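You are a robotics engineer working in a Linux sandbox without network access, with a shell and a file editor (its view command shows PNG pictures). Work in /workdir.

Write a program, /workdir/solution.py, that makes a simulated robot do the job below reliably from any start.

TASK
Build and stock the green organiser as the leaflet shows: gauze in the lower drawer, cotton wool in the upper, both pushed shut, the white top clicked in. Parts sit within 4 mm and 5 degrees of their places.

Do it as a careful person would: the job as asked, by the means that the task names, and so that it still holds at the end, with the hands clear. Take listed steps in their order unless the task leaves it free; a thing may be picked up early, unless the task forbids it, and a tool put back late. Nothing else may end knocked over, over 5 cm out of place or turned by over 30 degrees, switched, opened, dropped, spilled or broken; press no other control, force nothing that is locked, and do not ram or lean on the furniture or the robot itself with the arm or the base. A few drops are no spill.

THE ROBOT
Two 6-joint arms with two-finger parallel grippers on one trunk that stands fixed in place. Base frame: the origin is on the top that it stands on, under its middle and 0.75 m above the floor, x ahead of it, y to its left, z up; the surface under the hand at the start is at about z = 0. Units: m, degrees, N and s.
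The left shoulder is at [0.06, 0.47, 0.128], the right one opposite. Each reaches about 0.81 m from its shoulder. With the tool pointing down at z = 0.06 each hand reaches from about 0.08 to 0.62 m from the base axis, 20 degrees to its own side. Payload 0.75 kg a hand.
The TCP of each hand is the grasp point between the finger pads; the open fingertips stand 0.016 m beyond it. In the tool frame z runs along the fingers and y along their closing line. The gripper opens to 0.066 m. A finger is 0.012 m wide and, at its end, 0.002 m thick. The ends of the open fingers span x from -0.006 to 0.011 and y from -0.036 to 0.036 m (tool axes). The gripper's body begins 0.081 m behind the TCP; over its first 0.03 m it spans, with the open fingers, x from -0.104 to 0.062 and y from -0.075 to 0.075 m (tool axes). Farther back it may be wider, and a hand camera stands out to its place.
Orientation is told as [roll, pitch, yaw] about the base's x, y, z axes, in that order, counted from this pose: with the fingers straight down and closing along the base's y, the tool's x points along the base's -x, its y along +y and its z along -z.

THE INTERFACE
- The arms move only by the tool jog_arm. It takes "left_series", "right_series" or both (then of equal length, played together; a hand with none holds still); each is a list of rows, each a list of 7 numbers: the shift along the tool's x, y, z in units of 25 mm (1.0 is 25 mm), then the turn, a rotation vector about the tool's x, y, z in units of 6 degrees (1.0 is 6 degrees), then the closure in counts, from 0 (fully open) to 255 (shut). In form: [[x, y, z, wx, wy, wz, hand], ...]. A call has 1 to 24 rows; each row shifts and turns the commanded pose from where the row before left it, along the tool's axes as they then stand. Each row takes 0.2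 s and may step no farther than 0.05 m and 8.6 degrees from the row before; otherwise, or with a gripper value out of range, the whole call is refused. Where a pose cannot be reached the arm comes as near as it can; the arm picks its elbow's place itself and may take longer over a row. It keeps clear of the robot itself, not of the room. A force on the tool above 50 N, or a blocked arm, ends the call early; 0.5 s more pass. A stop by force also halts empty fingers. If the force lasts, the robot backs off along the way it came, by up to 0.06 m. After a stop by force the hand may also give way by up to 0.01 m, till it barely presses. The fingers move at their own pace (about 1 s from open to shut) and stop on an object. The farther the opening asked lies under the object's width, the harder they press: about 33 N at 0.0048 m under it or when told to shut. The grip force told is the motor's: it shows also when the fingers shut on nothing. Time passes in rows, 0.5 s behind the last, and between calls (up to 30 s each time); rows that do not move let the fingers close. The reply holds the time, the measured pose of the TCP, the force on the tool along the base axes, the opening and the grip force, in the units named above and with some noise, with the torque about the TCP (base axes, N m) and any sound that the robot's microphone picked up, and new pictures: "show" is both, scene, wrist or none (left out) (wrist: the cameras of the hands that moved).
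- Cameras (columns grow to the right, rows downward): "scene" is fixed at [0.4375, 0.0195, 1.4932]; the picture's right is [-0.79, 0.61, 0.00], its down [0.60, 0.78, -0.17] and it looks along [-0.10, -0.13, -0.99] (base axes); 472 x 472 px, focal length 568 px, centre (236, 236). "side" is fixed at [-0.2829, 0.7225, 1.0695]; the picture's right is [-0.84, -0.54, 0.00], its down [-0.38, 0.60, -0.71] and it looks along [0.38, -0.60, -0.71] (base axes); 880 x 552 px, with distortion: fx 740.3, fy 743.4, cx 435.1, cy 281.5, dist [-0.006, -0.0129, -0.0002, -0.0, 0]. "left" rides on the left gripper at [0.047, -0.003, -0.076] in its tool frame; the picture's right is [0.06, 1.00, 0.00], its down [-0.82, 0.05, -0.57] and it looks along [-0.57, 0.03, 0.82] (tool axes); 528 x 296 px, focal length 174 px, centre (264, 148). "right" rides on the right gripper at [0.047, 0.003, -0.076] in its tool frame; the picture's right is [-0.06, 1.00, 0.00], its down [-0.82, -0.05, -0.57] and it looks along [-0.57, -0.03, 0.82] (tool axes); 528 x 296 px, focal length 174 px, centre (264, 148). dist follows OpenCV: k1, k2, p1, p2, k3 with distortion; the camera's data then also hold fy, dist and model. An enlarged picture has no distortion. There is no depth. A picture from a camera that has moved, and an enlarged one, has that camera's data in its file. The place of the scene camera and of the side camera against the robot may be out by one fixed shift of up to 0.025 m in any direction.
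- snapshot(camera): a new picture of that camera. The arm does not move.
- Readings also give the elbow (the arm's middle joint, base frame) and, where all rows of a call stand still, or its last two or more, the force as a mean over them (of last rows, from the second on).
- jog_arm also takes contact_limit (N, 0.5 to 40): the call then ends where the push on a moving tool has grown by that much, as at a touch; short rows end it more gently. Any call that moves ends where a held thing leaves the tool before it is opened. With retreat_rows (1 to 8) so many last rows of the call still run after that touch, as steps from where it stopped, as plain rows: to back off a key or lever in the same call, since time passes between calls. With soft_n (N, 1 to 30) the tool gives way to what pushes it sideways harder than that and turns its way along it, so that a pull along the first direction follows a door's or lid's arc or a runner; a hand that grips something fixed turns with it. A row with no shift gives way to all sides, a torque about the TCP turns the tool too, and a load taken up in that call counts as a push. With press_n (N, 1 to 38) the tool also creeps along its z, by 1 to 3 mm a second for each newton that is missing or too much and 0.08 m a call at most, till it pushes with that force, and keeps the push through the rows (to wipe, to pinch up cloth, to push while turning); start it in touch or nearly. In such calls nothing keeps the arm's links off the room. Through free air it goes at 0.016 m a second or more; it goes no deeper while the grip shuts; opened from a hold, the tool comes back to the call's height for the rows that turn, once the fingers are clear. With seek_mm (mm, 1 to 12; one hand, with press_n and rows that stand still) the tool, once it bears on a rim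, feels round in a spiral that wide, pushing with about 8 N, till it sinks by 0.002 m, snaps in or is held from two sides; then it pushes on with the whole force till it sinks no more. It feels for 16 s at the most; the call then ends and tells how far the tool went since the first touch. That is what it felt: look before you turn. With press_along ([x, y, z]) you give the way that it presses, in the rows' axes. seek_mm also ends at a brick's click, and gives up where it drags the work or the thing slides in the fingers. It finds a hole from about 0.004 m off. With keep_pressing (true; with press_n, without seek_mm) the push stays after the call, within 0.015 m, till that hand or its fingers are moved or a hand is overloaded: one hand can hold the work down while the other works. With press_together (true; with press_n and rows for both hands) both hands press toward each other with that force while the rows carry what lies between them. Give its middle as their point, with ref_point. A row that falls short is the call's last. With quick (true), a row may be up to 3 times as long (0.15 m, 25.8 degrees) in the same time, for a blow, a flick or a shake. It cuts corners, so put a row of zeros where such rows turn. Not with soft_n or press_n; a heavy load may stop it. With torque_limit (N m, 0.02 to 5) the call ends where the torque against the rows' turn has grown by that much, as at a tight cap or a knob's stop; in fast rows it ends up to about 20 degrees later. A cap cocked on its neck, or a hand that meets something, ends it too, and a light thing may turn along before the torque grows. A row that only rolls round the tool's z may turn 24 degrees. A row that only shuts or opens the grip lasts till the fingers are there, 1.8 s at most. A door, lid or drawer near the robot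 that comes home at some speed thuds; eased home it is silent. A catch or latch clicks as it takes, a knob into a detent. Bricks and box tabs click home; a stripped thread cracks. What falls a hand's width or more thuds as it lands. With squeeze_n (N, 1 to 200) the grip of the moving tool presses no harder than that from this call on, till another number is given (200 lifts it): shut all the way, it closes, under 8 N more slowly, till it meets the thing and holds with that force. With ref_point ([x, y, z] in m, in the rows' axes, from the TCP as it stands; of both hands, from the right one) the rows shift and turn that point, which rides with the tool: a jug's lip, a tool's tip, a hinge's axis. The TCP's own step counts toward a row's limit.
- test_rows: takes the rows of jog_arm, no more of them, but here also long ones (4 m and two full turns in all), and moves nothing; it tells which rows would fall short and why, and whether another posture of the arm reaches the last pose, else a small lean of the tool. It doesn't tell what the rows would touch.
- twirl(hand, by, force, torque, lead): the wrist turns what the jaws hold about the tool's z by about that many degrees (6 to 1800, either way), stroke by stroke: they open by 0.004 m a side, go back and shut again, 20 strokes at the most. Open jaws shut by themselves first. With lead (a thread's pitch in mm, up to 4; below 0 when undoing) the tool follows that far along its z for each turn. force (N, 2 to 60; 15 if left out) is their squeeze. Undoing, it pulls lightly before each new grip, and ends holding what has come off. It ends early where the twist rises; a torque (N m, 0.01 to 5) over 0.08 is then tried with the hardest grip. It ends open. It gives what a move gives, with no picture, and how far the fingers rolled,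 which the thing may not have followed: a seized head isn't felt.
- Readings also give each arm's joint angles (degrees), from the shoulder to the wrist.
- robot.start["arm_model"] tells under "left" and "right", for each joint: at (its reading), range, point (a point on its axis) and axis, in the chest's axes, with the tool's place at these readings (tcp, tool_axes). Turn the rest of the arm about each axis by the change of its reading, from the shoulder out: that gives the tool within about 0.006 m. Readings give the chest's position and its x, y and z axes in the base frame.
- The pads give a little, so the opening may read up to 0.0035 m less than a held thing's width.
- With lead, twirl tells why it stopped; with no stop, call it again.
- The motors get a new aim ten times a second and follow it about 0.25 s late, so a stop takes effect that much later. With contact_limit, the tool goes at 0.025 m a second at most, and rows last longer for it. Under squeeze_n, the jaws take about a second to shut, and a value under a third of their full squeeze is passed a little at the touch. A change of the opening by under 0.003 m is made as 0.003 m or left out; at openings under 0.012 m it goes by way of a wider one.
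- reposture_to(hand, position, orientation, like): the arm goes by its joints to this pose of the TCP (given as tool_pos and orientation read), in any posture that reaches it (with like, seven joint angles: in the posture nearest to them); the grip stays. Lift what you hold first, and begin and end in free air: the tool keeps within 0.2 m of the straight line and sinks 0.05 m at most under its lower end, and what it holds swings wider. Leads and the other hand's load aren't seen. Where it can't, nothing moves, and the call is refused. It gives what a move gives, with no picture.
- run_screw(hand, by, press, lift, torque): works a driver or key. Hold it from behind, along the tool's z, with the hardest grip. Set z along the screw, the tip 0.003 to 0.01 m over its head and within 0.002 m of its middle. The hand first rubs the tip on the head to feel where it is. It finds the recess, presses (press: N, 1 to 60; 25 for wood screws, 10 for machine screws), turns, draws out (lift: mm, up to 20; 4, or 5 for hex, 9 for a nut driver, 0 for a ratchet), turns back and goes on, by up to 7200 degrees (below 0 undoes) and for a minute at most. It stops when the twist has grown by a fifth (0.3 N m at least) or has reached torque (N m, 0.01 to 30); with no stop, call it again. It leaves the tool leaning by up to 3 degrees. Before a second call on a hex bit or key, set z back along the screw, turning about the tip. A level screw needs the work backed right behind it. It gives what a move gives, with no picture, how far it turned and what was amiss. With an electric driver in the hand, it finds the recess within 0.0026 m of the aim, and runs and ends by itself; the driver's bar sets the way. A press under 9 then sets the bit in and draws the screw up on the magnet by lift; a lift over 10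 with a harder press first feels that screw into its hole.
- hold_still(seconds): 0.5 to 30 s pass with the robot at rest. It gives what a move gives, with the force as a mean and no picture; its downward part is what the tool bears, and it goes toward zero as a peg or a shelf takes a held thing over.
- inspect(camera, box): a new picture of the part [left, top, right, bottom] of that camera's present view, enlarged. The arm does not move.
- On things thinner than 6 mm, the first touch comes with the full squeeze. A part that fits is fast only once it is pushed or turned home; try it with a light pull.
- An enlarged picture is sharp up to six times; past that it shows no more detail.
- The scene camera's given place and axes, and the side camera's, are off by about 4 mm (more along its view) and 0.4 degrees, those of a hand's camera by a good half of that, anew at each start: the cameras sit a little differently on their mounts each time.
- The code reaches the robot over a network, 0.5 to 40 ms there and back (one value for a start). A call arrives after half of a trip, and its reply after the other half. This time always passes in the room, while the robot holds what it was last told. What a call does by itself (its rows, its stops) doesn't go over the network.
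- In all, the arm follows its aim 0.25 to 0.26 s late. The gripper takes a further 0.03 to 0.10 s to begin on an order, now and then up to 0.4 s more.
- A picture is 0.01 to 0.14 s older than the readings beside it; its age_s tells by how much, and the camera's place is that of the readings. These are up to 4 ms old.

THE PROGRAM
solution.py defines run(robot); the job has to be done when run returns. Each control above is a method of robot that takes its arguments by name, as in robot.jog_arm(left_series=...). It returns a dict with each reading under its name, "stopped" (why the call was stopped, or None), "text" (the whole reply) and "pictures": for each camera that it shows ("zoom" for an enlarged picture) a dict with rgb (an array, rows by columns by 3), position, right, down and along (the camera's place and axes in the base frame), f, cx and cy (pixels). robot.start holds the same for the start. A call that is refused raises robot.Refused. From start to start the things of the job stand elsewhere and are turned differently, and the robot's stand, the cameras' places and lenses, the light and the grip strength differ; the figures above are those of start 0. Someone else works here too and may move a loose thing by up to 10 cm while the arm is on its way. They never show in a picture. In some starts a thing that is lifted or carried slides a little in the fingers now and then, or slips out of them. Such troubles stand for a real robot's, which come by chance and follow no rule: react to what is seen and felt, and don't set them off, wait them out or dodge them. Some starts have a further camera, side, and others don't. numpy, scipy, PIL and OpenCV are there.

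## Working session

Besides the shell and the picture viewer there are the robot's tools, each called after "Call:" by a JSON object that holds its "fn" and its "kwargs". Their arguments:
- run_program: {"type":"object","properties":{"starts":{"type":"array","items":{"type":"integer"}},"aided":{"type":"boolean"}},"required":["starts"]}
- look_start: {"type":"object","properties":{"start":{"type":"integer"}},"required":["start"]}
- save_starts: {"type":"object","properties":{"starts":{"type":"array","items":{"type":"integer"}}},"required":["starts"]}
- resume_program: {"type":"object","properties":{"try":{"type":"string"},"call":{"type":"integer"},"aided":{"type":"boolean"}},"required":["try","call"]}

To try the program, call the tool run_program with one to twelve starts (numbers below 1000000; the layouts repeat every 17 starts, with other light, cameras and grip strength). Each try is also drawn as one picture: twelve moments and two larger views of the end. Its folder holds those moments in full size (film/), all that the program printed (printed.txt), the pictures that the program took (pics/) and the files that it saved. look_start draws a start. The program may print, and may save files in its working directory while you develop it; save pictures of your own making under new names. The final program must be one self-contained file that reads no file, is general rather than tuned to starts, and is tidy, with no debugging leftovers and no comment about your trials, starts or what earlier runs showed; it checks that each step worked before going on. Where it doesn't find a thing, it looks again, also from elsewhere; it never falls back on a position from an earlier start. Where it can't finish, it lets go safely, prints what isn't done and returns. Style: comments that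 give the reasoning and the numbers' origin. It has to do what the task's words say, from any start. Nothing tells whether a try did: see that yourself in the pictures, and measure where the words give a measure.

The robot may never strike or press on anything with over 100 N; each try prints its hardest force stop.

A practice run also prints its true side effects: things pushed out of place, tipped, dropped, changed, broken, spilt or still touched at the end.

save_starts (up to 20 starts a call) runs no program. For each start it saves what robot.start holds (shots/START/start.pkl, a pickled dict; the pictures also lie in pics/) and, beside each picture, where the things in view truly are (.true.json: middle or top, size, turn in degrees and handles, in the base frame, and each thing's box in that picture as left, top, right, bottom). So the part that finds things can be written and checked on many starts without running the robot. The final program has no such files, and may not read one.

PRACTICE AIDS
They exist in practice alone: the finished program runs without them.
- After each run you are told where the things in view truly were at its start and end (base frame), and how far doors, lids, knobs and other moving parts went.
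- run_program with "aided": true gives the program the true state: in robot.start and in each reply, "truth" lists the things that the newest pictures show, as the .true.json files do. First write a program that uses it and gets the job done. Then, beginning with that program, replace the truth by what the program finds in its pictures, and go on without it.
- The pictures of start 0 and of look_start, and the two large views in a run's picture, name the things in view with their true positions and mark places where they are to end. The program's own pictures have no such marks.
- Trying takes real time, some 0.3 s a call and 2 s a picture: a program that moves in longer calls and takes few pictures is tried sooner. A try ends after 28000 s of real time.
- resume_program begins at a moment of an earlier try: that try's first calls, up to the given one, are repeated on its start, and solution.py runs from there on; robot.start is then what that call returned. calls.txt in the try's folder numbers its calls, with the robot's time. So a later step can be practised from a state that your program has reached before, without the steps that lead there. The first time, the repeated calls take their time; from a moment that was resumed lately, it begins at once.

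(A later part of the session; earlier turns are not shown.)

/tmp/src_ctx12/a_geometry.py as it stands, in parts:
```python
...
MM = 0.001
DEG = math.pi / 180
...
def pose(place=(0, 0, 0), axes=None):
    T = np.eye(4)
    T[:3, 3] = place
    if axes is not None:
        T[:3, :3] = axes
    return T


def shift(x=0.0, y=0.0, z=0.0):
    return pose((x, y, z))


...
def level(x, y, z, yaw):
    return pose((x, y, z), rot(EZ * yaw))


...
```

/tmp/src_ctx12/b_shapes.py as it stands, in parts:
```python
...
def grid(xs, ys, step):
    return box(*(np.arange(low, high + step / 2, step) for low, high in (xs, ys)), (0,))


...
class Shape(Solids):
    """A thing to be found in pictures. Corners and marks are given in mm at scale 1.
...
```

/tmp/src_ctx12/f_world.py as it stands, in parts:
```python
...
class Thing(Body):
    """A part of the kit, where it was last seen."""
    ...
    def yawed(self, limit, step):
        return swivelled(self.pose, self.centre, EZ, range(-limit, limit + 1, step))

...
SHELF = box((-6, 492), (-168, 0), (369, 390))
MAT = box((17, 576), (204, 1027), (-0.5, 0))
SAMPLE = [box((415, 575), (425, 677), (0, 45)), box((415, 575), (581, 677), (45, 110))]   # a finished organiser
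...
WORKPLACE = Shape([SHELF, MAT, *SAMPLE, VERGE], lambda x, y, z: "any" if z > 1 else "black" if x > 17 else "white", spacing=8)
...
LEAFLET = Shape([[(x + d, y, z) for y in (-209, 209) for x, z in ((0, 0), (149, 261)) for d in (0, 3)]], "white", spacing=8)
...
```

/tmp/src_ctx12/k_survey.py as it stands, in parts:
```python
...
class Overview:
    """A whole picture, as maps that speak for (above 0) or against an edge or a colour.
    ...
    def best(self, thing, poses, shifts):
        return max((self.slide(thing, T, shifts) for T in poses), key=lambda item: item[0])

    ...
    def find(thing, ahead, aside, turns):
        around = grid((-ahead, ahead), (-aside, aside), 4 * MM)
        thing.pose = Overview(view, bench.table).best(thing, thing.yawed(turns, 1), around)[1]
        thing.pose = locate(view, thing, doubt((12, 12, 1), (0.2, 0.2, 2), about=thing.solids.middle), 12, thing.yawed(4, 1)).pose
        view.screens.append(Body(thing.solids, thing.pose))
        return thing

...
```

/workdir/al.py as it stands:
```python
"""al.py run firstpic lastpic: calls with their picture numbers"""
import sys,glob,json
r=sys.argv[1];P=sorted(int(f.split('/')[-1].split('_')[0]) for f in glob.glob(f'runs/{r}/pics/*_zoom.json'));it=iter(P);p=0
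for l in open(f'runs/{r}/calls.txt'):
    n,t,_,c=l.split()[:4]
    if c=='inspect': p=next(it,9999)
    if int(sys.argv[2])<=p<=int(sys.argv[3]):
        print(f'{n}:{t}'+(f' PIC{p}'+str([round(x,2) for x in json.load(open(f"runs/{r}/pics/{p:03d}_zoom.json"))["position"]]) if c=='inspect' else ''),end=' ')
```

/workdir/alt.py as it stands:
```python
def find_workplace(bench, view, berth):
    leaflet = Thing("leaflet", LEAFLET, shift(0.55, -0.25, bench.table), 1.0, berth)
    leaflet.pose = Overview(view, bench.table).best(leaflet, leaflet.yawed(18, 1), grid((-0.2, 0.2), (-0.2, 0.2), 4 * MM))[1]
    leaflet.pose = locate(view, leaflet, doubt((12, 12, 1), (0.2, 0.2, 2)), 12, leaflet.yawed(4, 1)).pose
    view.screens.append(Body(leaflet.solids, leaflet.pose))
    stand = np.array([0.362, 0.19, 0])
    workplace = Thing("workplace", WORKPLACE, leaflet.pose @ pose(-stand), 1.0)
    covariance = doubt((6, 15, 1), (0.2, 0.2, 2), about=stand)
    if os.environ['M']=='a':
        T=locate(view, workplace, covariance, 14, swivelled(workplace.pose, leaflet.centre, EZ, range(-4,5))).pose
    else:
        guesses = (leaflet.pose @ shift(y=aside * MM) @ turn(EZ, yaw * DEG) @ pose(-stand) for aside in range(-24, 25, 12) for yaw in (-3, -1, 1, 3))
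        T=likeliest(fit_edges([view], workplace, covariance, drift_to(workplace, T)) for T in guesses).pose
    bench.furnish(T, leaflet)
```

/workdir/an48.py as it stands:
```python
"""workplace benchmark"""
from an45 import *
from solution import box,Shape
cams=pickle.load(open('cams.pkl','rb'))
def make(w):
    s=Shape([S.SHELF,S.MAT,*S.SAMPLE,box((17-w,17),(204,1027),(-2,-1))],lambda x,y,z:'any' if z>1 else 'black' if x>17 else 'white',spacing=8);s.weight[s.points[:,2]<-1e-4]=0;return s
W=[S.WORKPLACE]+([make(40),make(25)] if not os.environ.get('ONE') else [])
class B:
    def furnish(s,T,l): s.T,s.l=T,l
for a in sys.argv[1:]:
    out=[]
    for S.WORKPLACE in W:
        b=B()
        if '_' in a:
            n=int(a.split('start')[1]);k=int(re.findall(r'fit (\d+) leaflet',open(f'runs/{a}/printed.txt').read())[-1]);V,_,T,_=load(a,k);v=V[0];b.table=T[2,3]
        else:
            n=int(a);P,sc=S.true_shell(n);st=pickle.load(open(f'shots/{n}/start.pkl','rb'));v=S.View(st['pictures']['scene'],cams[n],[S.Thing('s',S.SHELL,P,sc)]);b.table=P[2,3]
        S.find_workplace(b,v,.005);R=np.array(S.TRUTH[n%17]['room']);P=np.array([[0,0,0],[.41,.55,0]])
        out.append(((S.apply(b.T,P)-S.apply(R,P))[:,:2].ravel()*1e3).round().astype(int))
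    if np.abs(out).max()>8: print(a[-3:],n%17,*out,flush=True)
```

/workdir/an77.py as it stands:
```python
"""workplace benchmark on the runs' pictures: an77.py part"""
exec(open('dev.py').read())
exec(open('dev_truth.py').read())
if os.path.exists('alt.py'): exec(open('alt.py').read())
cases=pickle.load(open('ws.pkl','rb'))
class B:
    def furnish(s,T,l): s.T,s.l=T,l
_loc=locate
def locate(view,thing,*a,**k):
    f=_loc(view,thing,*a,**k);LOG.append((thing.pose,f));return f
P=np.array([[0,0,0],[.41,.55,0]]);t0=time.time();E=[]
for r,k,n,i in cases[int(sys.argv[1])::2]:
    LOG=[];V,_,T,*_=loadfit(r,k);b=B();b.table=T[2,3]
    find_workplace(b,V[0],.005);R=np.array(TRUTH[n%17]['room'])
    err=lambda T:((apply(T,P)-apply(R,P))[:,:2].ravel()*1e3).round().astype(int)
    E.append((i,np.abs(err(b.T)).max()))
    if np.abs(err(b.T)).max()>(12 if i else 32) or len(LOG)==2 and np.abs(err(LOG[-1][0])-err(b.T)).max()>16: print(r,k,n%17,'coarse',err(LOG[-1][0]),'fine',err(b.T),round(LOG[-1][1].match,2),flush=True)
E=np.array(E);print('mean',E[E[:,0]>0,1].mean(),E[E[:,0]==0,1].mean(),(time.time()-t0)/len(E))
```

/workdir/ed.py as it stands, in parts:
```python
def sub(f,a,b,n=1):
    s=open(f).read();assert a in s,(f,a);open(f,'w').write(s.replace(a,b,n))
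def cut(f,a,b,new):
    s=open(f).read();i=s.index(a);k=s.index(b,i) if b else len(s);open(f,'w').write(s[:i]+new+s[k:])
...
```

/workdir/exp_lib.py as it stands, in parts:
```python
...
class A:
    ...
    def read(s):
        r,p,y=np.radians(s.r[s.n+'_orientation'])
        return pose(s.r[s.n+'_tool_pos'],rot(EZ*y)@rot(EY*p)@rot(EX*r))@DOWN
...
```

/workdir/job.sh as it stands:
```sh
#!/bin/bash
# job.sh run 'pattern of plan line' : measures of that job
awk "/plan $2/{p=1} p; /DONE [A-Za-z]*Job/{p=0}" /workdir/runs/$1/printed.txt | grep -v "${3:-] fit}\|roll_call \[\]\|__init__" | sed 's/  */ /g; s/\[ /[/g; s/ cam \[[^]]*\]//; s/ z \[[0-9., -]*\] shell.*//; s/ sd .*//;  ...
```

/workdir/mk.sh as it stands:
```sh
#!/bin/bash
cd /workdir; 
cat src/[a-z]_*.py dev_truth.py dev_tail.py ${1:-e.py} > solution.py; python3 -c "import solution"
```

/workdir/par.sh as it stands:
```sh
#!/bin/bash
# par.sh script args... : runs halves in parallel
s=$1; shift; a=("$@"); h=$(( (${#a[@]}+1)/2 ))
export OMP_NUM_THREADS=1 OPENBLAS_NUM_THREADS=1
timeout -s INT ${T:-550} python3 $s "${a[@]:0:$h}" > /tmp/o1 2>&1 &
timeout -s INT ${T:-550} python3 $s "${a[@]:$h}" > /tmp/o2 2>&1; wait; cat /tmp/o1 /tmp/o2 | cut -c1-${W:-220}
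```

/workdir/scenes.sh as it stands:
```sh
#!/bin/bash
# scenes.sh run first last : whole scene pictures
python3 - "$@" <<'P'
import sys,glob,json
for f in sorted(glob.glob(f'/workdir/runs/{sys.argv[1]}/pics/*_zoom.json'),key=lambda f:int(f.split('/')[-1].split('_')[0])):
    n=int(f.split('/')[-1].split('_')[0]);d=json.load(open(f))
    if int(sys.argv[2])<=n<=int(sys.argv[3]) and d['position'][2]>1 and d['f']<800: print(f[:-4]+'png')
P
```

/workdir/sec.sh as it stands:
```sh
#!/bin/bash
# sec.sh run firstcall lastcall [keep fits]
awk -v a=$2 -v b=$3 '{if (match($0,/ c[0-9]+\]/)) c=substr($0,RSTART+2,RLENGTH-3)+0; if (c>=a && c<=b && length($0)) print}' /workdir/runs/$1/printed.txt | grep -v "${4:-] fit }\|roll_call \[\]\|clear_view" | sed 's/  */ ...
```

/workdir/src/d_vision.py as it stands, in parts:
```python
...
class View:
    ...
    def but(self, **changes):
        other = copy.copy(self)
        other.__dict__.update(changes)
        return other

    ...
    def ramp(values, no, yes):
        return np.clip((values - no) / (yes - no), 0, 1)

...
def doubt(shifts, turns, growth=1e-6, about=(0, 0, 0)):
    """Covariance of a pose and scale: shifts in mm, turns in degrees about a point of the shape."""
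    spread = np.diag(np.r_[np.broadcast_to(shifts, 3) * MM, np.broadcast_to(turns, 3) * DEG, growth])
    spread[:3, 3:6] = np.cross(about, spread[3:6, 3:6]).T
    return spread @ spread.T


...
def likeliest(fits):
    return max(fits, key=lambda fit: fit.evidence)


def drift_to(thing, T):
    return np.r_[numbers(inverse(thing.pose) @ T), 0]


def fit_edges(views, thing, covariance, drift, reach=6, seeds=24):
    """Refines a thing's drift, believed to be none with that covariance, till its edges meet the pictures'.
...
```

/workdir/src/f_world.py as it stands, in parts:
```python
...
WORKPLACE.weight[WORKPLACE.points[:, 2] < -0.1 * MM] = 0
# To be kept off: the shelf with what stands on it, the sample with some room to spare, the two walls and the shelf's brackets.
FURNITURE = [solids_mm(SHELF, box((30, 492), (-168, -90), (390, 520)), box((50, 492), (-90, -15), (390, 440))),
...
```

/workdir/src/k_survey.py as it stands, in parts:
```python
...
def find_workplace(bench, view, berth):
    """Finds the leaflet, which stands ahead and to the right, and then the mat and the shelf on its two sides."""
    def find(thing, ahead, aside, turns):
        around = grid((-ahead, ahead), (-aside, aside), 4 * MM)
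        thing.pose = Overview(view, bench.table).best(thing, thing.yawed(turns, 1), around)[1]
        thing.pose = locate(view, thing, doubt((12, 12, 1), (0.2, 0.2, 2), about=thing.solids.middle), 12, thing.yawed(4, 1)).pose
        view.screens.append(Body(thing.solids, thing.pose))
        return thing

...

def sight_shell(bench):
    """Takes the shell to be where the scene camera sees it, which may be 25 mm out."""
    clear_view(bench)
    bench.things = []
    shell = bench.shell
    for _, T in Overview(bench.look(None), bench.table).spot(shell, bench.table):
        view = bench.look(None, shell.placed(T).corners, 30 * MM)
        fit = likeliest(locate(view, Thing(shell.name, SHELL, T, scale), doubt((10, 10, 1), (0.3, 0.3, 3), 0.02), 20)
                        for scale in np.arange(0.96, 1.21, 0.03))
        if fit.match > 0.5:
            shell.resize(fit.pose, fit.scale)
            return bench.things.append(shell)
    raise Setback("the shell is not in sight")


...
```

```bash
cd /workdir && rm -rf /tmp/src_ctx13 && cp -r src /tmp/src_ctx13 && rm alt.py && cat ed.py && PYTHONPATH=. python3 - <<'E'
from ed import *
s=open(K).read()
a=s.index('    def find(thing, ahead, aside, turns):');b=s.index('def sight_shell')
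s=s[:a]+'''    leaflet = Thing("leaflet", LEAFLET, shift(0.55, -0.25, bench.table), 1.0, berth)
    leaflet.pose = Overview(view, bench.table).best(leaflet, leaflet.yawed(18, 1), grid((-0.2, 0.2), (-0.2, 0.2), 4 * MM))[1]
    leaflet.pose = locate(view, leaflet, doubt((12, 12, 1), (0.2, 0.2, 2)), 12, leaflet.yawed(4, 1)).pose
    # The leaflet leans on the far wall, about 0.36 m along the shelf and, less surely, 0.19 m out from it.
    stand = np.array([0.362, 0.19, 0])
    workplace, view = Thing("workplace", WORKPLACE, leaflet.pose @ pose(-stand), 1.0), view.but(screens=[*view.screens, leaflet])
    covariance = doubt((6, 15, 1), (0.2, 0.2, 2), about=stand)
    guesses = (leaflet.pose @ level(0, aside * MM, 0, yaw * DEG) @ pose(-stand)
               for aside in range(-24, 25, 12) for yaw in (-3, -1, 1, 3))
    bench.furnish(likeliest(fit_edges([view], workplace, covariance, drift_to(workplace, T)) for T in guesses).pose, leaflet)


'''+s[b:]
open(K,'w').write(s)
E
grep -n "WORKPLACE\|VERGE\|\"black\"" src/*.py | cut -c1-170; grep -n "class Shape" -A45 src/b_shapes.py
```

```text
def sub(f,a,b,n=1):
    s=open(f).read();assert a in s,(f,a);open(f,'w').write(s.replace(a,b,n))
def cut(f,a,b,new):
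    s=open(f).read();i=s.index(a);k=s.index(b,i) if b else len(s);open(f,'w').write(s[:i]+new+s[k:])
import glob
A,B,C,D,E,F,G,H,I=(glob.glob(f'/workdir/src/{c}_*.py')[0] for c in 'abcdefghi');M='/workdir/src/m_jobs.py';T='/workdir/dev_tail.py'
K='/workdir/src/k_survey.py';N='/workdir/src/n_parts.py';Z='/workdir/src/z_main.py'
src/d_vision.py:99:            "pale": (white + bright) / 2, "black": ramp(light, -0.6, -1.0), "wood": ramp(warm, 0.15, 0.33),
src/f_world.py:55:VERGE = box((-8, 17), (204, 1027), (-2, -1))   # bare table along the mat; only its colour counts
src/f_world.py:56:WORKPLACE = Shape([SHELF, MAT, *SAMPLE, VERGE], lambda x, y, z: "any" if z > 1 else "black" if x > 17 else "white", spacing=8)
src/f_world.py:57:WORKPLACE.weight[WORKPLACE.points[:, 2] < -0.1 * MM] = 0
src/k_survey.py:79:    workplace, view = Thing("workplace", WORKPLACE, leaflet.pose @ pose(-stand), 1.0), view.but(screens=[*view.screens, leaflet])
101:class Shape(Solids):
102-    """A thing to be found in pictures. Corners and marks are given in mm at scale 1.
103-
104-    paint: a colour's name, or a function that names the colour of each point in mm.
105-    marks: printed or punched outlines, as rows of point, direction, lighter side and the face's normal.
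106-    rounded: whether its edges show only where they are its outline.
107-    roughness: by how many mm the real outline strays from the model's.
108-    """
109-
110-    def __init__(self, corner_sets, paint, marks=(), spacing=3.0, rounded=False, roughness=0.0):
111-        super().__init__([np.asarray(corners, float) * MM for corners in corner_sets])
112-        self.roughness = roughness * MM
113-        self._sample_edges(spacing * MM)
114-        marks = np.reshape(marks, (-1, 4, 3))
115-        self.points = np.vstack([self.points, marks[:, 0] * MM])
116-        self.along = np.vstack([self.along, unit(marks[:, 1])])
117-        self.lighter = np.vstack([self.lighter, unit(marks[:, 2])])
118-        self.faces = np.vstack([self.faces, marks[:, [3, 3]]])
119-        self.round = np.r_[self.round | rounded, np.zeros(len(marks), bool)]
120-        self.weight = np.r_[self.weight, np.ones(len(marks))]
121-        self._sample_faces(2 * spacing * MM)
122-        self.colours = np.array([paint(*p) if callable(paint) else paint for p in self.skin / MM])
123-
124-    def _sample_edges(self, spacing):
125-        ends, parts, faces, first = [], [], [], 0
126-        for hull, corners in zip(self.hulls, self.corner_sets):
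127-            for a, b, i, j in creases(hull):
128-                count = round(norm(corners[i] - corners[j]) / spacing + 0.1)
129-                parts += list((np.arange(count) + 0.5) / max(count, 1))
130-                ends += [(first + i, first + j)] * count
131-                faces += [hull.equations[[a, b], :3]] * count
132-            first += len(corners)
133-        ends, parts, faces = np.array(ends), np.array(parts), np.array(faces)
134-        start, span = self.corners[ends[:, 0]], self.corners[ends[:, 1]] - self.corners[ends[:, 0]]
135-        points, along = start + span * parts[:, None], unit(span)
136-
137-        # Where solids touch, an edge may be flush or a hollow corner: probe a circle round it.
138-        angles = (np.arange(24) + 0.5) * math.pi / 12
139-        across = np.cross(along, faces[:, 0])
140-        filled = np.mean([self.distance(points + 0.2 * MM * (math.cos(a) * faces[:, 0] + math.sin(a) * across)) < 0
141-                          for a in angles], axis=0)
142-        bend = np.arccos(np.clip((faces[:, 0] * faces[:, 1]).sum(1), -1, 1))
143-        outward = unit(faces.sum(1))
144-        free = self.distance(points + 0.2 * MM * outward) > 0
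145-        ridge = free & (filled < (math.pi - bend) / (2 * math.pi) + 0.06)
146-        hollow = (filled > 0.62) & (filled < 0.9)
```

```bash
cd /workdir && PYTHONPATH=. python3 - <<'E'
from ed import *
cut(F,'VERGE = box','# To be kept off','WORKPLACE = Shape([SHELF, MAT, *SAMPLE], "any", spacing=8)\n')
sub(D,' "black": ramp(light, -0.6, -1.0),','')
E
grep -n '"any"' src/*.py | cut -c1-150; sed -i 's/ or len(LOG)==2 and np.abs(err(LOG\[-1\]\[0\])-err(b.T)).max()>16//' an77.py; ./par.sh an77.py 0 1; ./mk.sh; sed -i 's/>8: print/>13: print/' an48.py; ONE=1 ./par.sh an48.py $(ls shots)
```

```text
src/c_models.py:103:        return "pale" if z > 96 or 26 < z < 52 else "brown" if 64 < z < 84 or z < 13 else "any"
src/c_models.py:146:             lambda x, y, z: "white" if z > BOARD + 0.1 else "wood" if y < 20 else "any")
src/d_vision.py:68:        return [(name, pixels[colours == name]) for name in np.unique(colours) if name != "any"]
src/f_world.py:55:WORKPLACE = Shape([SHELF, MAT, *SAMPLE], "any", spacing=8)
032_start193 27 6 coarse [342 202 342 202] fine [  0  -4 -14   4] 0.65
025_start114 27 12 coarse [387 184 396 176] fine [14 -9  9 -4] 0.52
mean 8.625 13.680851063829786 1.372135597562033
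034_start195 27 8 coarse [374 203 384 196] fine [ 7  5 14 -1] 0.63
030_start177 27 7 coarse [369 200 369 200] fine [ -5  -3 -14   4] 0.62
026_start108 27 6 coarse [342 203 352 197] fine [-10  -1 -15   2] 0.54
023_start104 27 2 coarse [369 205 389 191] fine [15 -3 17 -4] 0.59
mean 7.117647058823529 13.0 1.4706414976427633
```

```bash
cd /workdir && ./sec.sh 034_start159 650 704 | tail -22; ./scenes.sh 034_start159 672 704; sed -n '668,676p' runs/034_start159/calls.txt | cut -c1-200; cat src/i_watch.py
```

```text
[1742s c652] measure [-73.91 -62.58 48.24 0.29 -0. 0.54] ERR [-1.87 1.15 1.09] yaw -0.5 shell [0.402, -0.008, 0.047] -85.0 10.4s
[1743s c653] reach_for right cost [0.39] z [0.68 0.12 -0.72] width 0.0 36.5s
[1761s c659] measure [-73.63 1.27 47.52 0.29 -0.05 0.02] ERR [-0.58 3.61 0.3 ] yaw 0.0 shell [0.402, -0.008, 0.047] -85.0 10.7s
[1761s c659] do DONE DrawerJob upper drawer [0.83 2.87 1.61] 248.0s
[1767s c661] plan StockJob cotton wool left cost [2.48] at [0. 0. 26.71] z [0. 0. -1.] x [-0. -1. 0.] end [-74.35 -1.3 63. ]
[1782s c670] take ('width', 0.0385, 2.7) 15.3s
[1792s c672] STOPPED stopped in row 18 (left hand): the held thing left the tool; the commanded pose is now the measured one
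cotton wool: the left arm was stopped in row 18 (left hand): the held thing left the tool; the commanded pose is now the measured one
[1889s c703] examine cotton wool False at [46.4 14.4 0.78] err
[1892s c704] examine cotton wool False at [62. -36.2 0.78] err
668 1087.0 s jog_arm
669 1088.6 s jog_arm
670 1090.6 s jog_arm
671 1093.2 s jog_arm
672 1098.3 s jog_arm
673 1102.6 s jog_arm
674 1104.1 s hold_still
675 1104.1 s inspect
676 1108.5 s jog_arm


# --------------------------------------------------------------------------------------
# Looking closely
# --------------------------------------------------------------------------------------

def vantage(arm, things, points, gauge, slants, screens, reserved=()):
    """Brings an arm's camera to where the things' edges tell most about the places of the points."""
    lens, obstacles = arm.bench.lenses[arm.name], arm.bench.bodies() + list(reserved)
    postures = [arm.joints]
    for distances, angles in (((0.19, 0.3), slants), ((0.22, 0.42), slants), ((0.2, 0.42), (10, 70))):
        if len(postures) < 30:
            more = arm.viewpoints(points.mean(0), distances, angles, 1500)[:250]
            postures += list(more[arm.is_free(more, obstacles, Hand())][:50])

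    def cost(q):
        tool = arm.chain.tool(q)
        view = lens.but(camera=tool @ arm.mount, screens=[*screens, *things, Body(fingers(66), tool, 3 * MM)])
        variance = 0.0
        for thing in things:
            seen = view.without(thing).edges(thing.shape, thing.pose, thing.scale)
            weight, motion = edge_motion(view, thing.shape, thing.pose, thing.scale, *seen)
            covariance = inverse((motion.T * weight) @ motion * 4 + inverse(doubt(5, 3, 0.003)))[:6, :6]
            for point in points:
                rates = gauge.T @ adjoint(pose(-point) @ thing.pose)[:3]
                variance += np.trace(rates @ covariance @ rates.T)
        return math.log(variance) / 2 + 0.3 * arm.strain(q) + 0.4 * math.sqrt(sweep(q, arm.joints))

    postures = sorted(postures, key=cost)[:10]
    if not reserved:
        arm.other.give_way(arm.bodies(postures[0], Hand(), 10 * MM))
    arm.travel_to_any(postures, reserved)
    arm.set_opening(FULL_OPENING)


def tell_ends(arm, view, drawer):
    """A drawer's ends differ only by the knob, which may hide behind the far one. In doubt, that end is looked at."""
    for tries_left in (2, 1, 0):
        fits = (locate(view, drawer.placed(drawer.pose @ T), doubt(1, 0.5)) for T in HALF_TURNS)
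        other, best = sorted(fits, key=lambda fit: fit.evidence)
        drawer.pose = best.pose
        if best.evidence > other.evidence + 10 or not tries_left:
            return
        before_knob = (drawer.pose @ drawer.at(0, -250, 150))[:3, 3]
        postures = arm.viewpoints(drawer.centre, (0.2, 0.34), (10, 60), 1500)
        with suppress(Setback):
            arm.travel_to_any(sorted(postures, key=lambda q: norm((arm.chain.tool(q) @ arm.mount)[:3, 3] - before_knob)))
        view = arm.bench.look(arm, drawer.corners, 25 * MM)
        drawer.pose = locate(view, drawer, doubt(3, 1), 30).pose


def examine(bench, thing, T):
    """Tells whether a lost thing is at about that pose, and if so notes it exactly, tilt included."""
    shell, guess = bench.shell, thing.placed(T)
    arm, inside = bench.free_arm(guess.centre), bench.in_shell(guess) and shell in bench.things
    try:
        vantage(arm, [guess], guess.corners, np.eye(3), (15, 45), bench.things + bench.fixtures)
    except Setback:
        return False
    view = bench.look(arm, guess.corners, 25 * MM)
    if inside:
        relative = inverse(shell.pose) @ T
        bench.move_shell(locate(view, shell, doubt(3, 0.6), 30).pose)
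        guess.pose = shell.pose @ relative
    covariance = doubt((10, 10, 5), (0.3, 0.3, 6) if thing is shell else (5, 5, 6), about=thing.solids.middle)
    either_way = thing.shape is DRAWER and not inside
    guesses = [guess.placed(guess.pose @ turned) for turned in HALF_TURNS[:1 + either_way]]
    fit = likeliest(locate(view, guess, covariance, 50, guess.yawed(6, 6), (0.96, 1, 1.04)) for guess in guesses)
    if inside:   # there few of its edges show, so the expected pose gets the benefit of the doubt
        near = locate(view, guess, doubt(2, 1, about=thing.solids.middle))
        fit = fit if fit.beats(near) or near.match < 0.4 else near
    guess.pose, in_full_view = fit.pose, thing.shape in LIKENESS and not inside
    if fit.match < 0.4 or fit.support < 25 or in_full_view and fit.weakest_match(thing.shape) < 0.47:
        return False
    if either_way:
        tell_ends(arm, view, guess)
    if thing is shell:
        bench.move_shell(guess.pose)
    thing.pose = guess.pose
    bench.lost.remove(thing)
    bench.things.append(thing)
    return True


class Watch:
    """Measures a thing against the shell while an arm puts it in. The other arm's camera sees both from
    the side. Poses are kept as the working arm has them; what the two arms differ by is found as well."""

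    def __init__(self, job, place, postures, points, gauge):
        """The view is chosen for the thing at `place` and the arm in the first of its postures."""
        arm, thing = job.arm, job.thing
        self.bench, self.arm, self.thing, self.play = job.bench, arm, thing, job.play
        self.site, self.error = pose(apply(place, points).mean(0)), np.eye(4)
        self.faint = False        # whether few of the thing's edges are expected to show
        vantage(arm.other, [thing.placed(place), self.bench.shell], apply(place, points), gauge, job.slants,
                self.bench.bodies(but=thing) + arm.bodies(postures[0]), arm.bodies([arm.joints, *postures], arm.hand, 15 * MM))

    def doubts(self, body):
        """How far off a body is as a rule, how far if it has been pushed or has slid, and variants for that case."""
        arm = self.arm
        if body is self.bench.shell:
            return doubt((3, 3, 2), (0.4, 0.4, 1.2))[:6, :6], doubt((20, 20, 0), (0, 0, 5))[:6, :6], body.yawed(9, 3)
        if body is not arm.hand.load:
            usual, jump = (doubt(*spread, about=body.solids.middle)[:6, :6] for spread in self.play)
            return usual, jump, body.yawed(10, 5)
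        carry = adjoint(inverse(arm.hand.grip))   # between the pads it can slide and swivel, but hardly anything else
        usual, jump = (carry @ doubt(*spread)[:6, :6] @ carry.T
                       for spread in (((3, 1, 3), (2, 3, 1.5)), ((10, 0, 10), (2, 15, 0))))
        return usual, jump, swivelled(body.pose, arm.tool[:3, 3], arm.tool[:3, 1], range(-55, 56, 5))

    def attempt(self, body, views, spread, *search):
        """Returns a body's fit, the steps that it calls for (of the shell, the thing and the error) and their covariance."""
        rates = np.vstack([np.eye(7, 6) @ np.hstack([
            adjoint(inverse(body.pose) @ self.bench.shell.pose) * (body not in self.bench.loose),
            np.eye(6) * (body is self.thing),
            -adjoint(inverse(body.pose) @ self.site) * by_other_arm]) for by_other_arm in (1, 0)])
        # The models' sizes are good to 0.2 mm, but the outline of glass is vague.
        growth = 0.02 if body.shape is BOTTLE else 0.2 * MM / norm(body.solids.high - body.solids.low)
        expected = rates @ spread @ rates.T + np.kron(np.eye(2), doubt(0.2, 0.1, growth, body.solids.middle))
        fit, part = triangulate(views, body, expected, *search)
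        gain = spread @ rates[part].T @ inverse(expected[part, part])
        return fit, (gain @ fit.drift).reshape(3, 6), spread - gain @ (expected[part, part] - fit.covariance) @ gain.T

    def is_credible(self, body, fit):
        if body is self.bench.shell:   # it is large and shows plenty of edges
            return fit.evidence > 45 and fit.weakest_match(SHELL) > 0.5
        return fit.is_sound or self.faint and fit.evidence > 5

    def measure(self, shell_only=False):
        bench, arm, thing, shell = self.bench, self.arm, self.thing, self.bench.shell
        spread = block_diag(self.doubts(shell)[0], self.doubts(thing)[0], doubt(3, 0.8)[:6, :6])
        for body in [shell] if shell_only else [shell, thing]:
            views = [bench.look(eye, body.corners, 25 * MM) for eye in (arm.other, arm)]
            views[0].camera = self.error @ views[0].camera
            _, jump, variants = self.doubts(body)
            wider = spread + block_diag(jump * (body is shell), jump * (body is thing), 0 * jump)
            fit, steps, spread = self.attempt(body, views, spread)
            if fit.match < 0.7 and fit.evidence < 200:
                far = self.attempt(body, views, wider, 60, variants, (0.95, 1, 1.05))
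                if far[0].is_sound and far[0].beats(fit):
                    fit, steps, spread = far
            if not self.is_credible(body, fit):
                bench.lose(body)
                raise Setback(f"the {body.name} is not where it should be")
            bench.move_shell(shell.pose @ small(steps[0]))
            thing.pose = thing.pose @ small(steps[1])
            self.error = self.site @ small(steps[2]) @ inverse(self.site) @ self.error
        if arm.hand.load and not shell_only:
            arm.hand.grip = inverse(arm.tool) @ thing.pose
```

```bash
cd /workdir && cat scenes.sh; ls runs/034_start159/pics | tail -4; ls runs/034_start159/film; python3 al.py 034_start159 440 470 2>&1 | head -5; cat src/h_bench.py | head -130
```

```text
#!/bin/bash
# scenes.sh run first last : whole scene pictures
python3 - "$@" <<'P'
import sys,glob,json
for f in sorted(glob.glob(f'/workdir/runs/{sys.argv[1]}/pics/*_zoom.json'),key=lambda f:int(f.split('/')[-1].split('_')[0])):
    n=int(f.split('/')[-1].split('_')[0]);d=json.load(open(f))
    if int(sys.argv[2])<=n<=int(sys.argv[3]) and d['position'][2]>1 and d['f']<800: print(f[:-4]+'png')
P
870_zoom.json
870_zoom.png
873_scene.json
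873_scene.png
00_0s.png
01_50s.png
02_113s.png
03_171s.png
04_241s.png
05_374s.png
06_520s.png
07_798s.png
08_937s.png
09_1098s.png
10_1359s.png
11_1457s.png
398:638.5 PIC441[0.38, 0.13, 0.21] 399:638.5 PIC442[0.49, -0.07, 0.19] 400:639.0 PIC443[0.38, 0.13, 0.21] 401:639.0 PIC444[0.49, -0.07, 0.19] 402:641.2 403:642.2 404:643.5 405:643.5 PIC449[0.38, 0.13, 0.21] 406:643.5 PIC450[0.48, -0.07, 0.17] 407:644.0 PIC451[0.38, 0.13, 0.21] 408:644.0 PIC452[0.48, -0.07, 0.17] 409:645.6 410:645.6 PIC454[-0.22, -0.14, 1.38] 411:652.7 412:652.7 PIC456[-0.22, -0.14, 1.38] 413:657.6 414:662.7 415:664.0 416:664.1 PIC460[0.19, 0.26, 0.22] 417:665.8 418:667.3 419:667.4 PIC463[0.18, 0.26, 0.15] 420:668.6 421:669.9 422:670.8 423:671.9 424:673.5 425:676.7 426:680.2 427:682.2 428:686.7 429:691.2 430:692.5 431:694.2 432:695.8 433:696.9 434:698.2 435:704.1 

# --------------------------------------------------------------------------------------
# The robot, its cameras and what it knows of the bench
# --------------------------------------------------------------------------------------

class Bench:
    def __init__(self, robot):
        self.robot = robot
        self.random = np.random.default_rng(0)
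        self.arms = [Arm(self, "left"), Arm(self, "right")]
        self.lenses = {name: View(robot.start["pictures"][name]) for name in ("scene", "left", "right")}
        self.things, self.fixtures, self.boards = [], [], []
        self.unseen = [Body(ANYWHERE, pose())]   # space in which things may stand that are not yet found
        self.lost = []            # the things whose place is not known
        self.sounds = ""          # what the microphone has picked up
        self.shell, self.table, self.workplace = Thing("shell", SHELL, pose(), 1.08), 0.0, pose()
        self.shell_origin = None  # its pose when it was first found

    @property
    def loose(self):
        return [thing for thing in self.things if not self.in_shell(thing)]

    @property
    def around_shell(self):
        return self.fixtures[1:] + self.boards + self.loose

    def in_shell(self, thing):
        """Is it the shell, or does it sit in the shell and go wherever that goes?"""
        points = apply(inverse(self.shell.pose) @ thing.pose, thing.solids.wire)
        return not self.holds(thing) and (np.abs(points[:, :2]) < self.shell.solids.high[:2] - 10 * MM).all(1).any()

    def holds(self, thing):
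        return any(arm.hand.load is thing for arm in self.arms)

    def free_arm(self, point):
        return min(self.arms, key=lambda arm: (bool(arm.hand.load), norm(arm.chain.shoulder - point)))

    def lose(self, thing):
        if thing in self.things and not self.holds(thing):
            self.things.remove(thing)
            self.lost.append(thing)

    def move_shell(self, T):
        motion = T @ inverse(self.shell.pose)
        for thing in list(filter(self.in_shell, self.things + self.lost)):
            thing.pose = motion @ thing.pose
        self.shell.haunts = [T]

    def call(self, control, **arguments):
        reply = getattr(self.robot, control)(**arguments)
        self.sounds += str(reply.get("heard", ""))
        for arm in self.arms:
            arm.take_readings(reply)
        return reply

    def furnish(self, workplace, leaflet):
        self.workplace = workplace
        self.fixtures = [Body(TABLE, shift(z=self.table)), Body(MAST, pose(), 5 * MM), leaflet]
        self.fixtures += [Body(PEDESTAL, pose(arm.chain.shoulder)) for arm in self.arms]
        self.fixtures += [Body(solids, workplace, leaflet.berth) for solids in FURNITURE]

    def bodies(self, but=None):
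        missed = [self.shell] if self.shell in self.lost else []   # as a rule it has only been nudged
        return [body for body in self.fixtures + self.boards + self.unseen + self.things + missed if body is not but]

    def screens(self, eye=None):
        """What may hide things from an arm's camera, or else from the scene camera."""
        arms = [arm.bodies(berth=3 * MM) for arm in self.arms if arm is not eye]
        own = [Body(fingers(round(eye.hand.opening / MM)), eye.tool, 1 * MM + eye.berth / 5)] if eye else []
        return self.things + [Body(body.solids, body.pose) for body in self.fixtures[1:]] + sum(arms, own)

    def look(self, eye, points=None, margin=0.0):
        """A view from an arm's camera or the scene camera, enlarged to show the points with a margin."""
        name = eye.name if eye else "scene"
        lens = self.lenses[name].but(camera=eye.tool @ eye.mount) if eye else self.lenses[name]
        low, high = np.zeros(2), lens.size
        if points is not None:
            spread = np.concatenate([points + margin * way for way in np.vstack([np.eye(3), -np.eye(3)])])
            pixels = lens.pixels(spread).clip(0, lens.size)
            span = lens.size * max(1 / 6, *(np.ptp(pixels, axis=0) / lens.size))   # sharp up to six times
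            low = ((pixels.min(0) + pixels.max(0) - span) / 2).clip(0, lens.size - span)
            high = low + span
        picture = self.robot.inspect(camera=name, box=[round(float(v)) for v in (*low, *high)])["pictures"]["zoom"]
        if eye:
            eye.read_tool = given_camera(picture) @ inverse(eye.given_mount)   # finer than the readings
        return View(picture, eye.tool @ eye.mount if eye else lens.camera, self.screens(eye))


def adjust(bench, sightings):
    """Finds the joints' offsets, the cameras' mounts and the shell's pose and size that explain all
    sightings of the shell, each given as (arm, joint readings, camera, fit). Returns their misfits."""
    shell = bench.shell

    def unknowns(x):
        return (shell.pose @ level(*x[:4]), shell.scale * (1 + x[4]),
                {arm: (v[:6], arm.given_mount @ small(v[6:])) for arm, v in zip(bench.arms, x[5:].reshape(2, 12))})

    # Beyond the fit's own doubt, the arms' bending is left unexplained, most of it up and down.
    weights = [inverse(np.linalg.cholesky((fit.covariance + doubt((0.5, 0.5, 1.2), 0.12))[:6, :6])) for *_, fit in sightings]
    # How far each unknown may be out: the shell's place, turn and size; then for each arm its joints and its camera's mount.
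    spread = np.r_[0.05, 0.05, 0.05, 0.2, 0.03, np.tile(np.repeat([2 * DEG, 2 * DEG, 3 * MM, 0.4 * DEG], 3), 2)]

    def residuals(x):
        T, scale, arms = unknowns(x)
        rows = []
        for (arm, readings, camera, fit), weight in zip(sightings, weights):
            offsets, mount = arms[arm]
            seen = scaled(inverse(camera) @ fit.pose, scale / fit.scale)   # one picture cannot tell size from distance
            rows.append(weight @ numbers(inverse(arm.chain.tool(readings + offsets) @ mount @ seen) @ T))
        return np.concatenate(rows + [x / spread])

    result = least_squares(residuals, np.zeros(len(spread)), x_scale=spread, loss="soft_l1", f_scale=3.0)
    T, scale, arms = unknowns(result.x)
    shell.resize(T, scale)
    bench.table = T[2, 3]
    for arm, (offsets, mount) in arms.items():
        arm.offsets, arm.mount = offsets, mount
    return np.abs(result.fun[:6 * len(sightings)]).reshape(-1, 6).max(1)


def calibrate(bench):
    """Each arm looks at the shell from postures that differ as much as they can."""
    shell, sightings = bench.shell, []
    for arm in bench.arms:
        postures = arm.viewpoints(shell.centre, (0.2, 0.32), (0, 42), 1500)
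        postures = postures[arm.is_free(postures, bench.bodies())]
        chosen = sorted(postures, key=lambda q: sweep(q, arm.joints))[:1]
        while len(chosen) < min(7, len(postures)):
            chosen.append(max(postures, key=lambda q: min(norm((q - c) / postures.std(0)) for c in chosen)))
```

View /workdir/runs/034_start159/film.png

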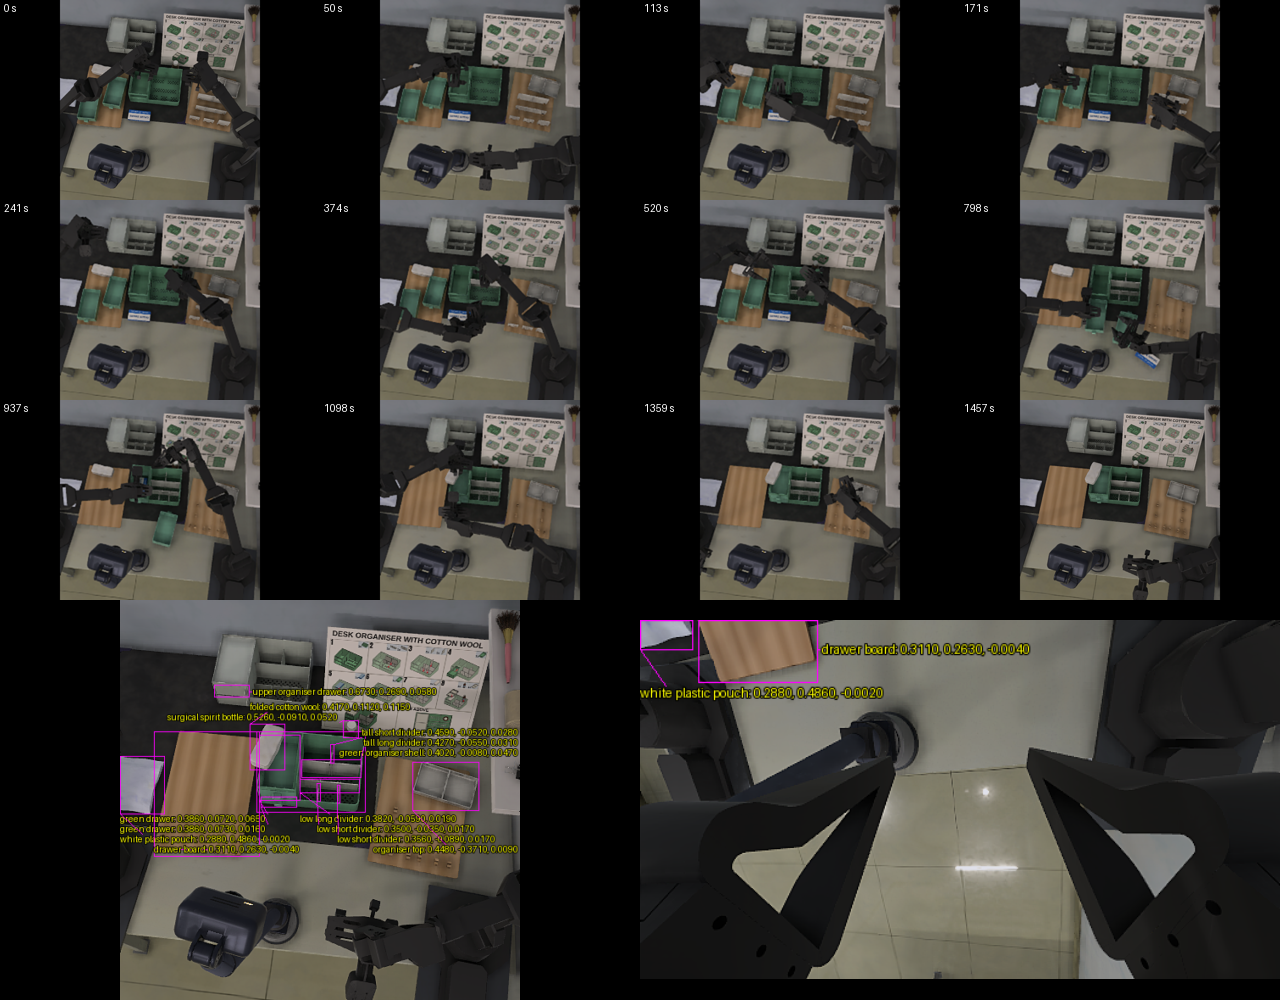

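```bash
cd /workdir && ./sec.sh 034_start211 95 135 | cut -c1-150 | head -16; grep "DONE" runs/034_start211/printed.txt | cut -c1-100 | head -8; ./sec.sh 034_start182 515 535 | cut -c1-150; ./job.sh 034_start211 'DrawerJob lower' | head -24
```

```text
[412s c95] examine tall long divider True at [31.19 -29.89 3.83] err [-45. 39. 8.]
[412s c95] do DONE ShiftRack tall long divider 55.8s
[419s c95] plan DividerJob tall long divider right cost [2.0] at [24.01 0. 65.2 ] z [0.21 0. -0.98] x [-0.98 0. -0.21] end [44.3 18.9 2.2]
[441s c106] STOPPED stopped in row 5 (right hand): the held thing left the tool; the commanded pose is now the measured one
tall long divider: the right arm was stopped in row 5 (right hand): the held thing left the tool; the commanded pose is now the measured one
[463s c114] examine tall long divider True at [31.69 -29.96 4.75] err [-45. 38. -1.] 12.7s
[1733s c114] plan DividerJob tall long divider right cost [17.95] at [24.28 0.27 65.27] z [0.28 0.07 -0.96] x [0.96 -0.02 0.27] end [44.3 18.9 2.2] 10
[1764s c122] take ('width', 0.0019, 22.1) 31.4s
[1807s c129] __init__ [-38.65 -161.5 214.15] 27.7s
[1811s c133] measure [49.03 23.63 122.45 2.08 3.26 0.88] ERR [-0.59 0.85 0.48] yaw -0.1 tilt 4 z [0.12, 0.197] shell [0.41, -0.037, 0.048] -95.0
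[ 412s c95] do DONE ShiftRack tall long divider  55.8s
[1853s c163] do DONE DividerJob tall long divider [0.23 0.4  0.48] 1532.4s
[1964s c212] do DONE DividerJob low long divider [0.35 0.21 0.63] 110.9s
[2092s c267] do DONE DividerJob left short divider [0.48 0.33 1.16] 127.6s
[2239s c330] do DONE DividerJob right short divider [0.41 0.32 0.34] 147.8s
[2337s c384] do DONE DividerJob tall short divider [0.58 0.41 0.25] 97.9s
[2387s c406] do DONE SetAside gauze  42.7s
[2662s c554] do DONE DrawerJob lower drawer [0.26 1.08 0.92] 324.2s
[1606s c526] STOPPED stopped in row 5 (left hand): the held thing left the tool; the commanded pose is now the measured one
[1608s c527] STOPPED stopped in row 5 (left hand): the force on the tool passed its limit at 58 N (the readings are from after the stop); the commande
upper drawer: the left arm was stopped in row 5 (left hand): the held thing left the tool; the commanded pose is now the measured one
[1618s c531] examine upper drawer False at [27.92 25.88 2.49] err
c386] plan DrawerJob lower drawer left cost [0.46] z [0. 0.34 -0.94]
c386] plan SetAside gauze right cost [1.06] z [0. 0. -1.]
c388] plan SetAside gauze right cost [1.06] z [0. 0. -1.]
c399] take ('width', 0.0509, 5.4) 16.2s
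c406] do DONE SetAside gauze 42.7s
c406] plan DrawerJob lower drawer left cost [0.46] z [0. 0.34 -0.94]
c418] take ('width', 0.0022, 21.7) 18.1s
c429] [-75.33 -167.52 113.49 -0.25 0.27 -0.03] ERR [-0.96 0.81 4.13] yaw -0.0 tilt 0
c434] [-74.9 -164.86 21.7 1. -0.21 0.12] ERR [-1.4 0.09 -0.71] yaw 0.1 tilt 1
c440] [-75.18 -153.16 4.5 0.06 -0.09 0.55] ERR [-1.56 0.71 -1.72] yaw -0.4 tilt 0
c453] [-68.58 -145.33 -0.07 0.01 0.07 0.48] ERR [-2.06 5.8 -3.53] yaw -0.5 tilt 0
c458] [-72.9 -161.05 1.62 0.28 0.18 1.09] ERR [-1.79 1.72 -2.78] yaw 0.1 tilt 0
c463] [-72.39 -155.39 4.5 0.19 0.47 0.19] ERR [-1.51 0.64 -1.74] yaw 0.2 tilt 1
c474] [-69.64 -146.42 1.41 -0.04 -0.36 0.65] ERR [-1. 4.5 -2.97] yaw 0.6 tilt 1
c479] [-70.53 -160.92 2.89 0.36 0.02 2.45] ERR [-2.07 1.12 -2.46] yaw 0.5 tilt 0
c484] [-74.3 -153.95 5.43 -0. 0.02 0.35] ERR [-1.21 0.14 -2.74] yaw 0.3 tilt 1
c489] [-69.3 -147.34 1.89 -0.23 -0.33 0.74] ERR [-1.25 3.13 -3.44] yaw 0.7 tilt 1
lower drawer: the shell has moved
c496] [-69.42 -172.08 119.95 -0.55 0.02 -0.38] ERR [0.94 -3.31 -1.03] yaw 0.6 tilt 1
c501] [-73.81 -161.41 30.86 0.38 -0.74 0.03] ERR [0.16 0.09 -0.99] yaw 0.0 tilt 1
c508] [-73.35 -153. 4.29 0.28 -0.96 0.61] ERR [-1.23 0.66 -0.97] yaw 0.6 tilt 1
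c517] [-75.02 -138.45 1.16 0.27 0. 0.2 ] ERR [-1.59 0.99 -2.26] yaw 0.2 tilt 0
c522] [-75.1 -130.35 2.17 0.27 0.14 0.11] ERR [-2.5 1.32 -2.2 ] yaw 0.1 tilt 0
c527] [-75.07 -120.24 3.26 0.35 0.09 -0.09] ERR [-2.1 1.91 -2.06] yaw -0.1 tilt 0
```

```bash
cd /workdir && cat e.py; ls e*.py; grep -n "^def main" -A28 dev_tail.py | cut -c1-220; ls runs/034_start159/s6*.pkl; grep -n "^BOARD\|^FLOOR\|^RIM\|RIM =\|^LIKENESS\|^RESTS" -A1 src/c_models.py | cut -c1-170; grep -n "def grid" -A4 src/*.py; grep -n "\.spot(" src/*.py
```

```text
e.py
e167.py
e_peek.py
ed.py
exp_lib.py
132:def main(robot): _run(robot); verdict(robot)
133-def run(robot):
134-    try: main(Counting(robot))
135-    except Exception as e: say('CRASH', repr(e)[:300], [(x.name, x.lineno) for x in traceback.extract_tb(e.__traceback__)[-12:]])
136-    pickle.dump(MOVES, open('moves.pkl', 'wb')); say('end'); print('\n' * 3000)
137-_rate = rate
138-def rate(arm, costs, tools, stages, *a):
139-    r = _rate(arm, costs, tools, stages, *a)
140-    if len(r) and os.environ.get('WHY'):
141-        q = arm.chain.joints(np.array(tools)); st = arm.strain(q); total = costs + st.max(1)
142-        say('rate:', arm.name, 'reach per pose', np.isfinite(st).sum(0), 'all', np.isfinite(total).sum(), 'of', len(total), 'good', np.isfinite(r).sum(), 'best', r.min())
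143-        for i in np.argsort(total)[:np.isfinite(total).sum()][::max(1, np.isfinite(total).sum() // 4)] if r.min() == np.inf else [r.argmin()]:
144-            out = []
145-            for part, hand, obstacles in stages:
146-                c = [arm.clearance(q[i, part], hand, [b]) for b in obstacles]; k = int(np.argmin([x.min() for x in c])); b = obstacles[k]
147-                out.append((getattr(b, 'name', 'fix%d' % (arm.bench.fixtures.index(b) if b in arm.bench.fixtures else -1)), (c[k] * 1e3).round().tolist()))
148-            say('   z', tools[i][1][:3, 2], out)
149-    return r
150-_cheapest = cheapest
151-def cheapest(options, *a):
152-    options = list(options); COST[:] = [round(float(min([o[0] for o in options], default=np.inf)), 2)]; return _cheapest(options, *a)
153-COST = []
154-
155-SHAPES = dict(shell=SHELL, rack=RACK, drawer=DRAWER, gauze=GAUZE, cotton=COTTON, bottle=BOTTLE, top=TOP, **{d.name: d.shape for d in DIVIDERS})
156-def save_state(bench):
157-    key = {v: k for k, v in SHAPES.items()}
158-    pickle.dump(dict(start=START, table=bench.table, room=bench.fixtures[-1].pose, leaflet=bench.fixtures[2].pose, berth=bench.fixtures[-1].berth, boards=[(b.solids.corner_sets, b.pose, b.berth) for b in bench.boards
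159-        things=[(t.name, key[t.shape], t.pose, t.scale, t.berth, 0) for t in bench.things], scene=bench.lenses['scene'].camera,
160-        arms=[dict(offsets=a.offsets, mount=a.mount, read_tool=a.read_tool, command=a.command, droop=a.droop, closure=a.closure, berth=a.berth,
runs/034_start159/s639.pkl
runs/034_start159/s661.pkl
runs/034_start159/s670.pkl
9:FLOOR, FRONT, RIM = 2.2, 42.5, 99.6      # heights of the floor, the front wall and the tall walls
10-INSIDE_Y = 73.4                          # inner faces of the front and back walls
--
143:BOARD = 8.3              # thickness of the boards on which the parts are laid out
144-RACK = Shape([box((-106.9, 106.9), (-141, 141), (0, BOARD))]
--
149:RESTS = {shape: [np.eye(4)] for shape in (SHELL, RACK, DRAWER, GAUZE, COTTON, TOP, BOTTLE)}
150:RESTS[BOTTLE].append(shift(-50 * MM, 0, 17.1 * MM) @ turn(EY, math.pi / 2))
151:RESTS.update({d.shape: [np.eye(4), shift(z=(PLATE + 3.6 * bool(d.grooves)) * MM) @ turn(EX, math.pi / 2) @ pose(-d.shape.middle)]
152-              for d in DIVIDERS})
--
155:LIKENESS = {SHELL: 0.25, RACK: 0.25, BOTTLE: 0.22, DRAWER: 0.5, GAUZE: 0.5, COTTON: 0.55, TOP: 0.6}
src/b_shapes.py:11:def grid(xs, ys, step):
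src/b_shapes.py-12-    return box(*(np.arange(low, high + step / 2, step) for low, high in (xs, ys)), (0,))
src/b_shapes.py-13-
src/b_shapes.py-14-
src/b_shapes.py-15-def prism(outline, zs):
src/k_survey.py:91:    for _, T in Overview(bench.look(None), bench.table).spot(shell, bench.table):
src/k_survey.py:154:                for likeness, T in overview.spot(thing, bench.table):
```

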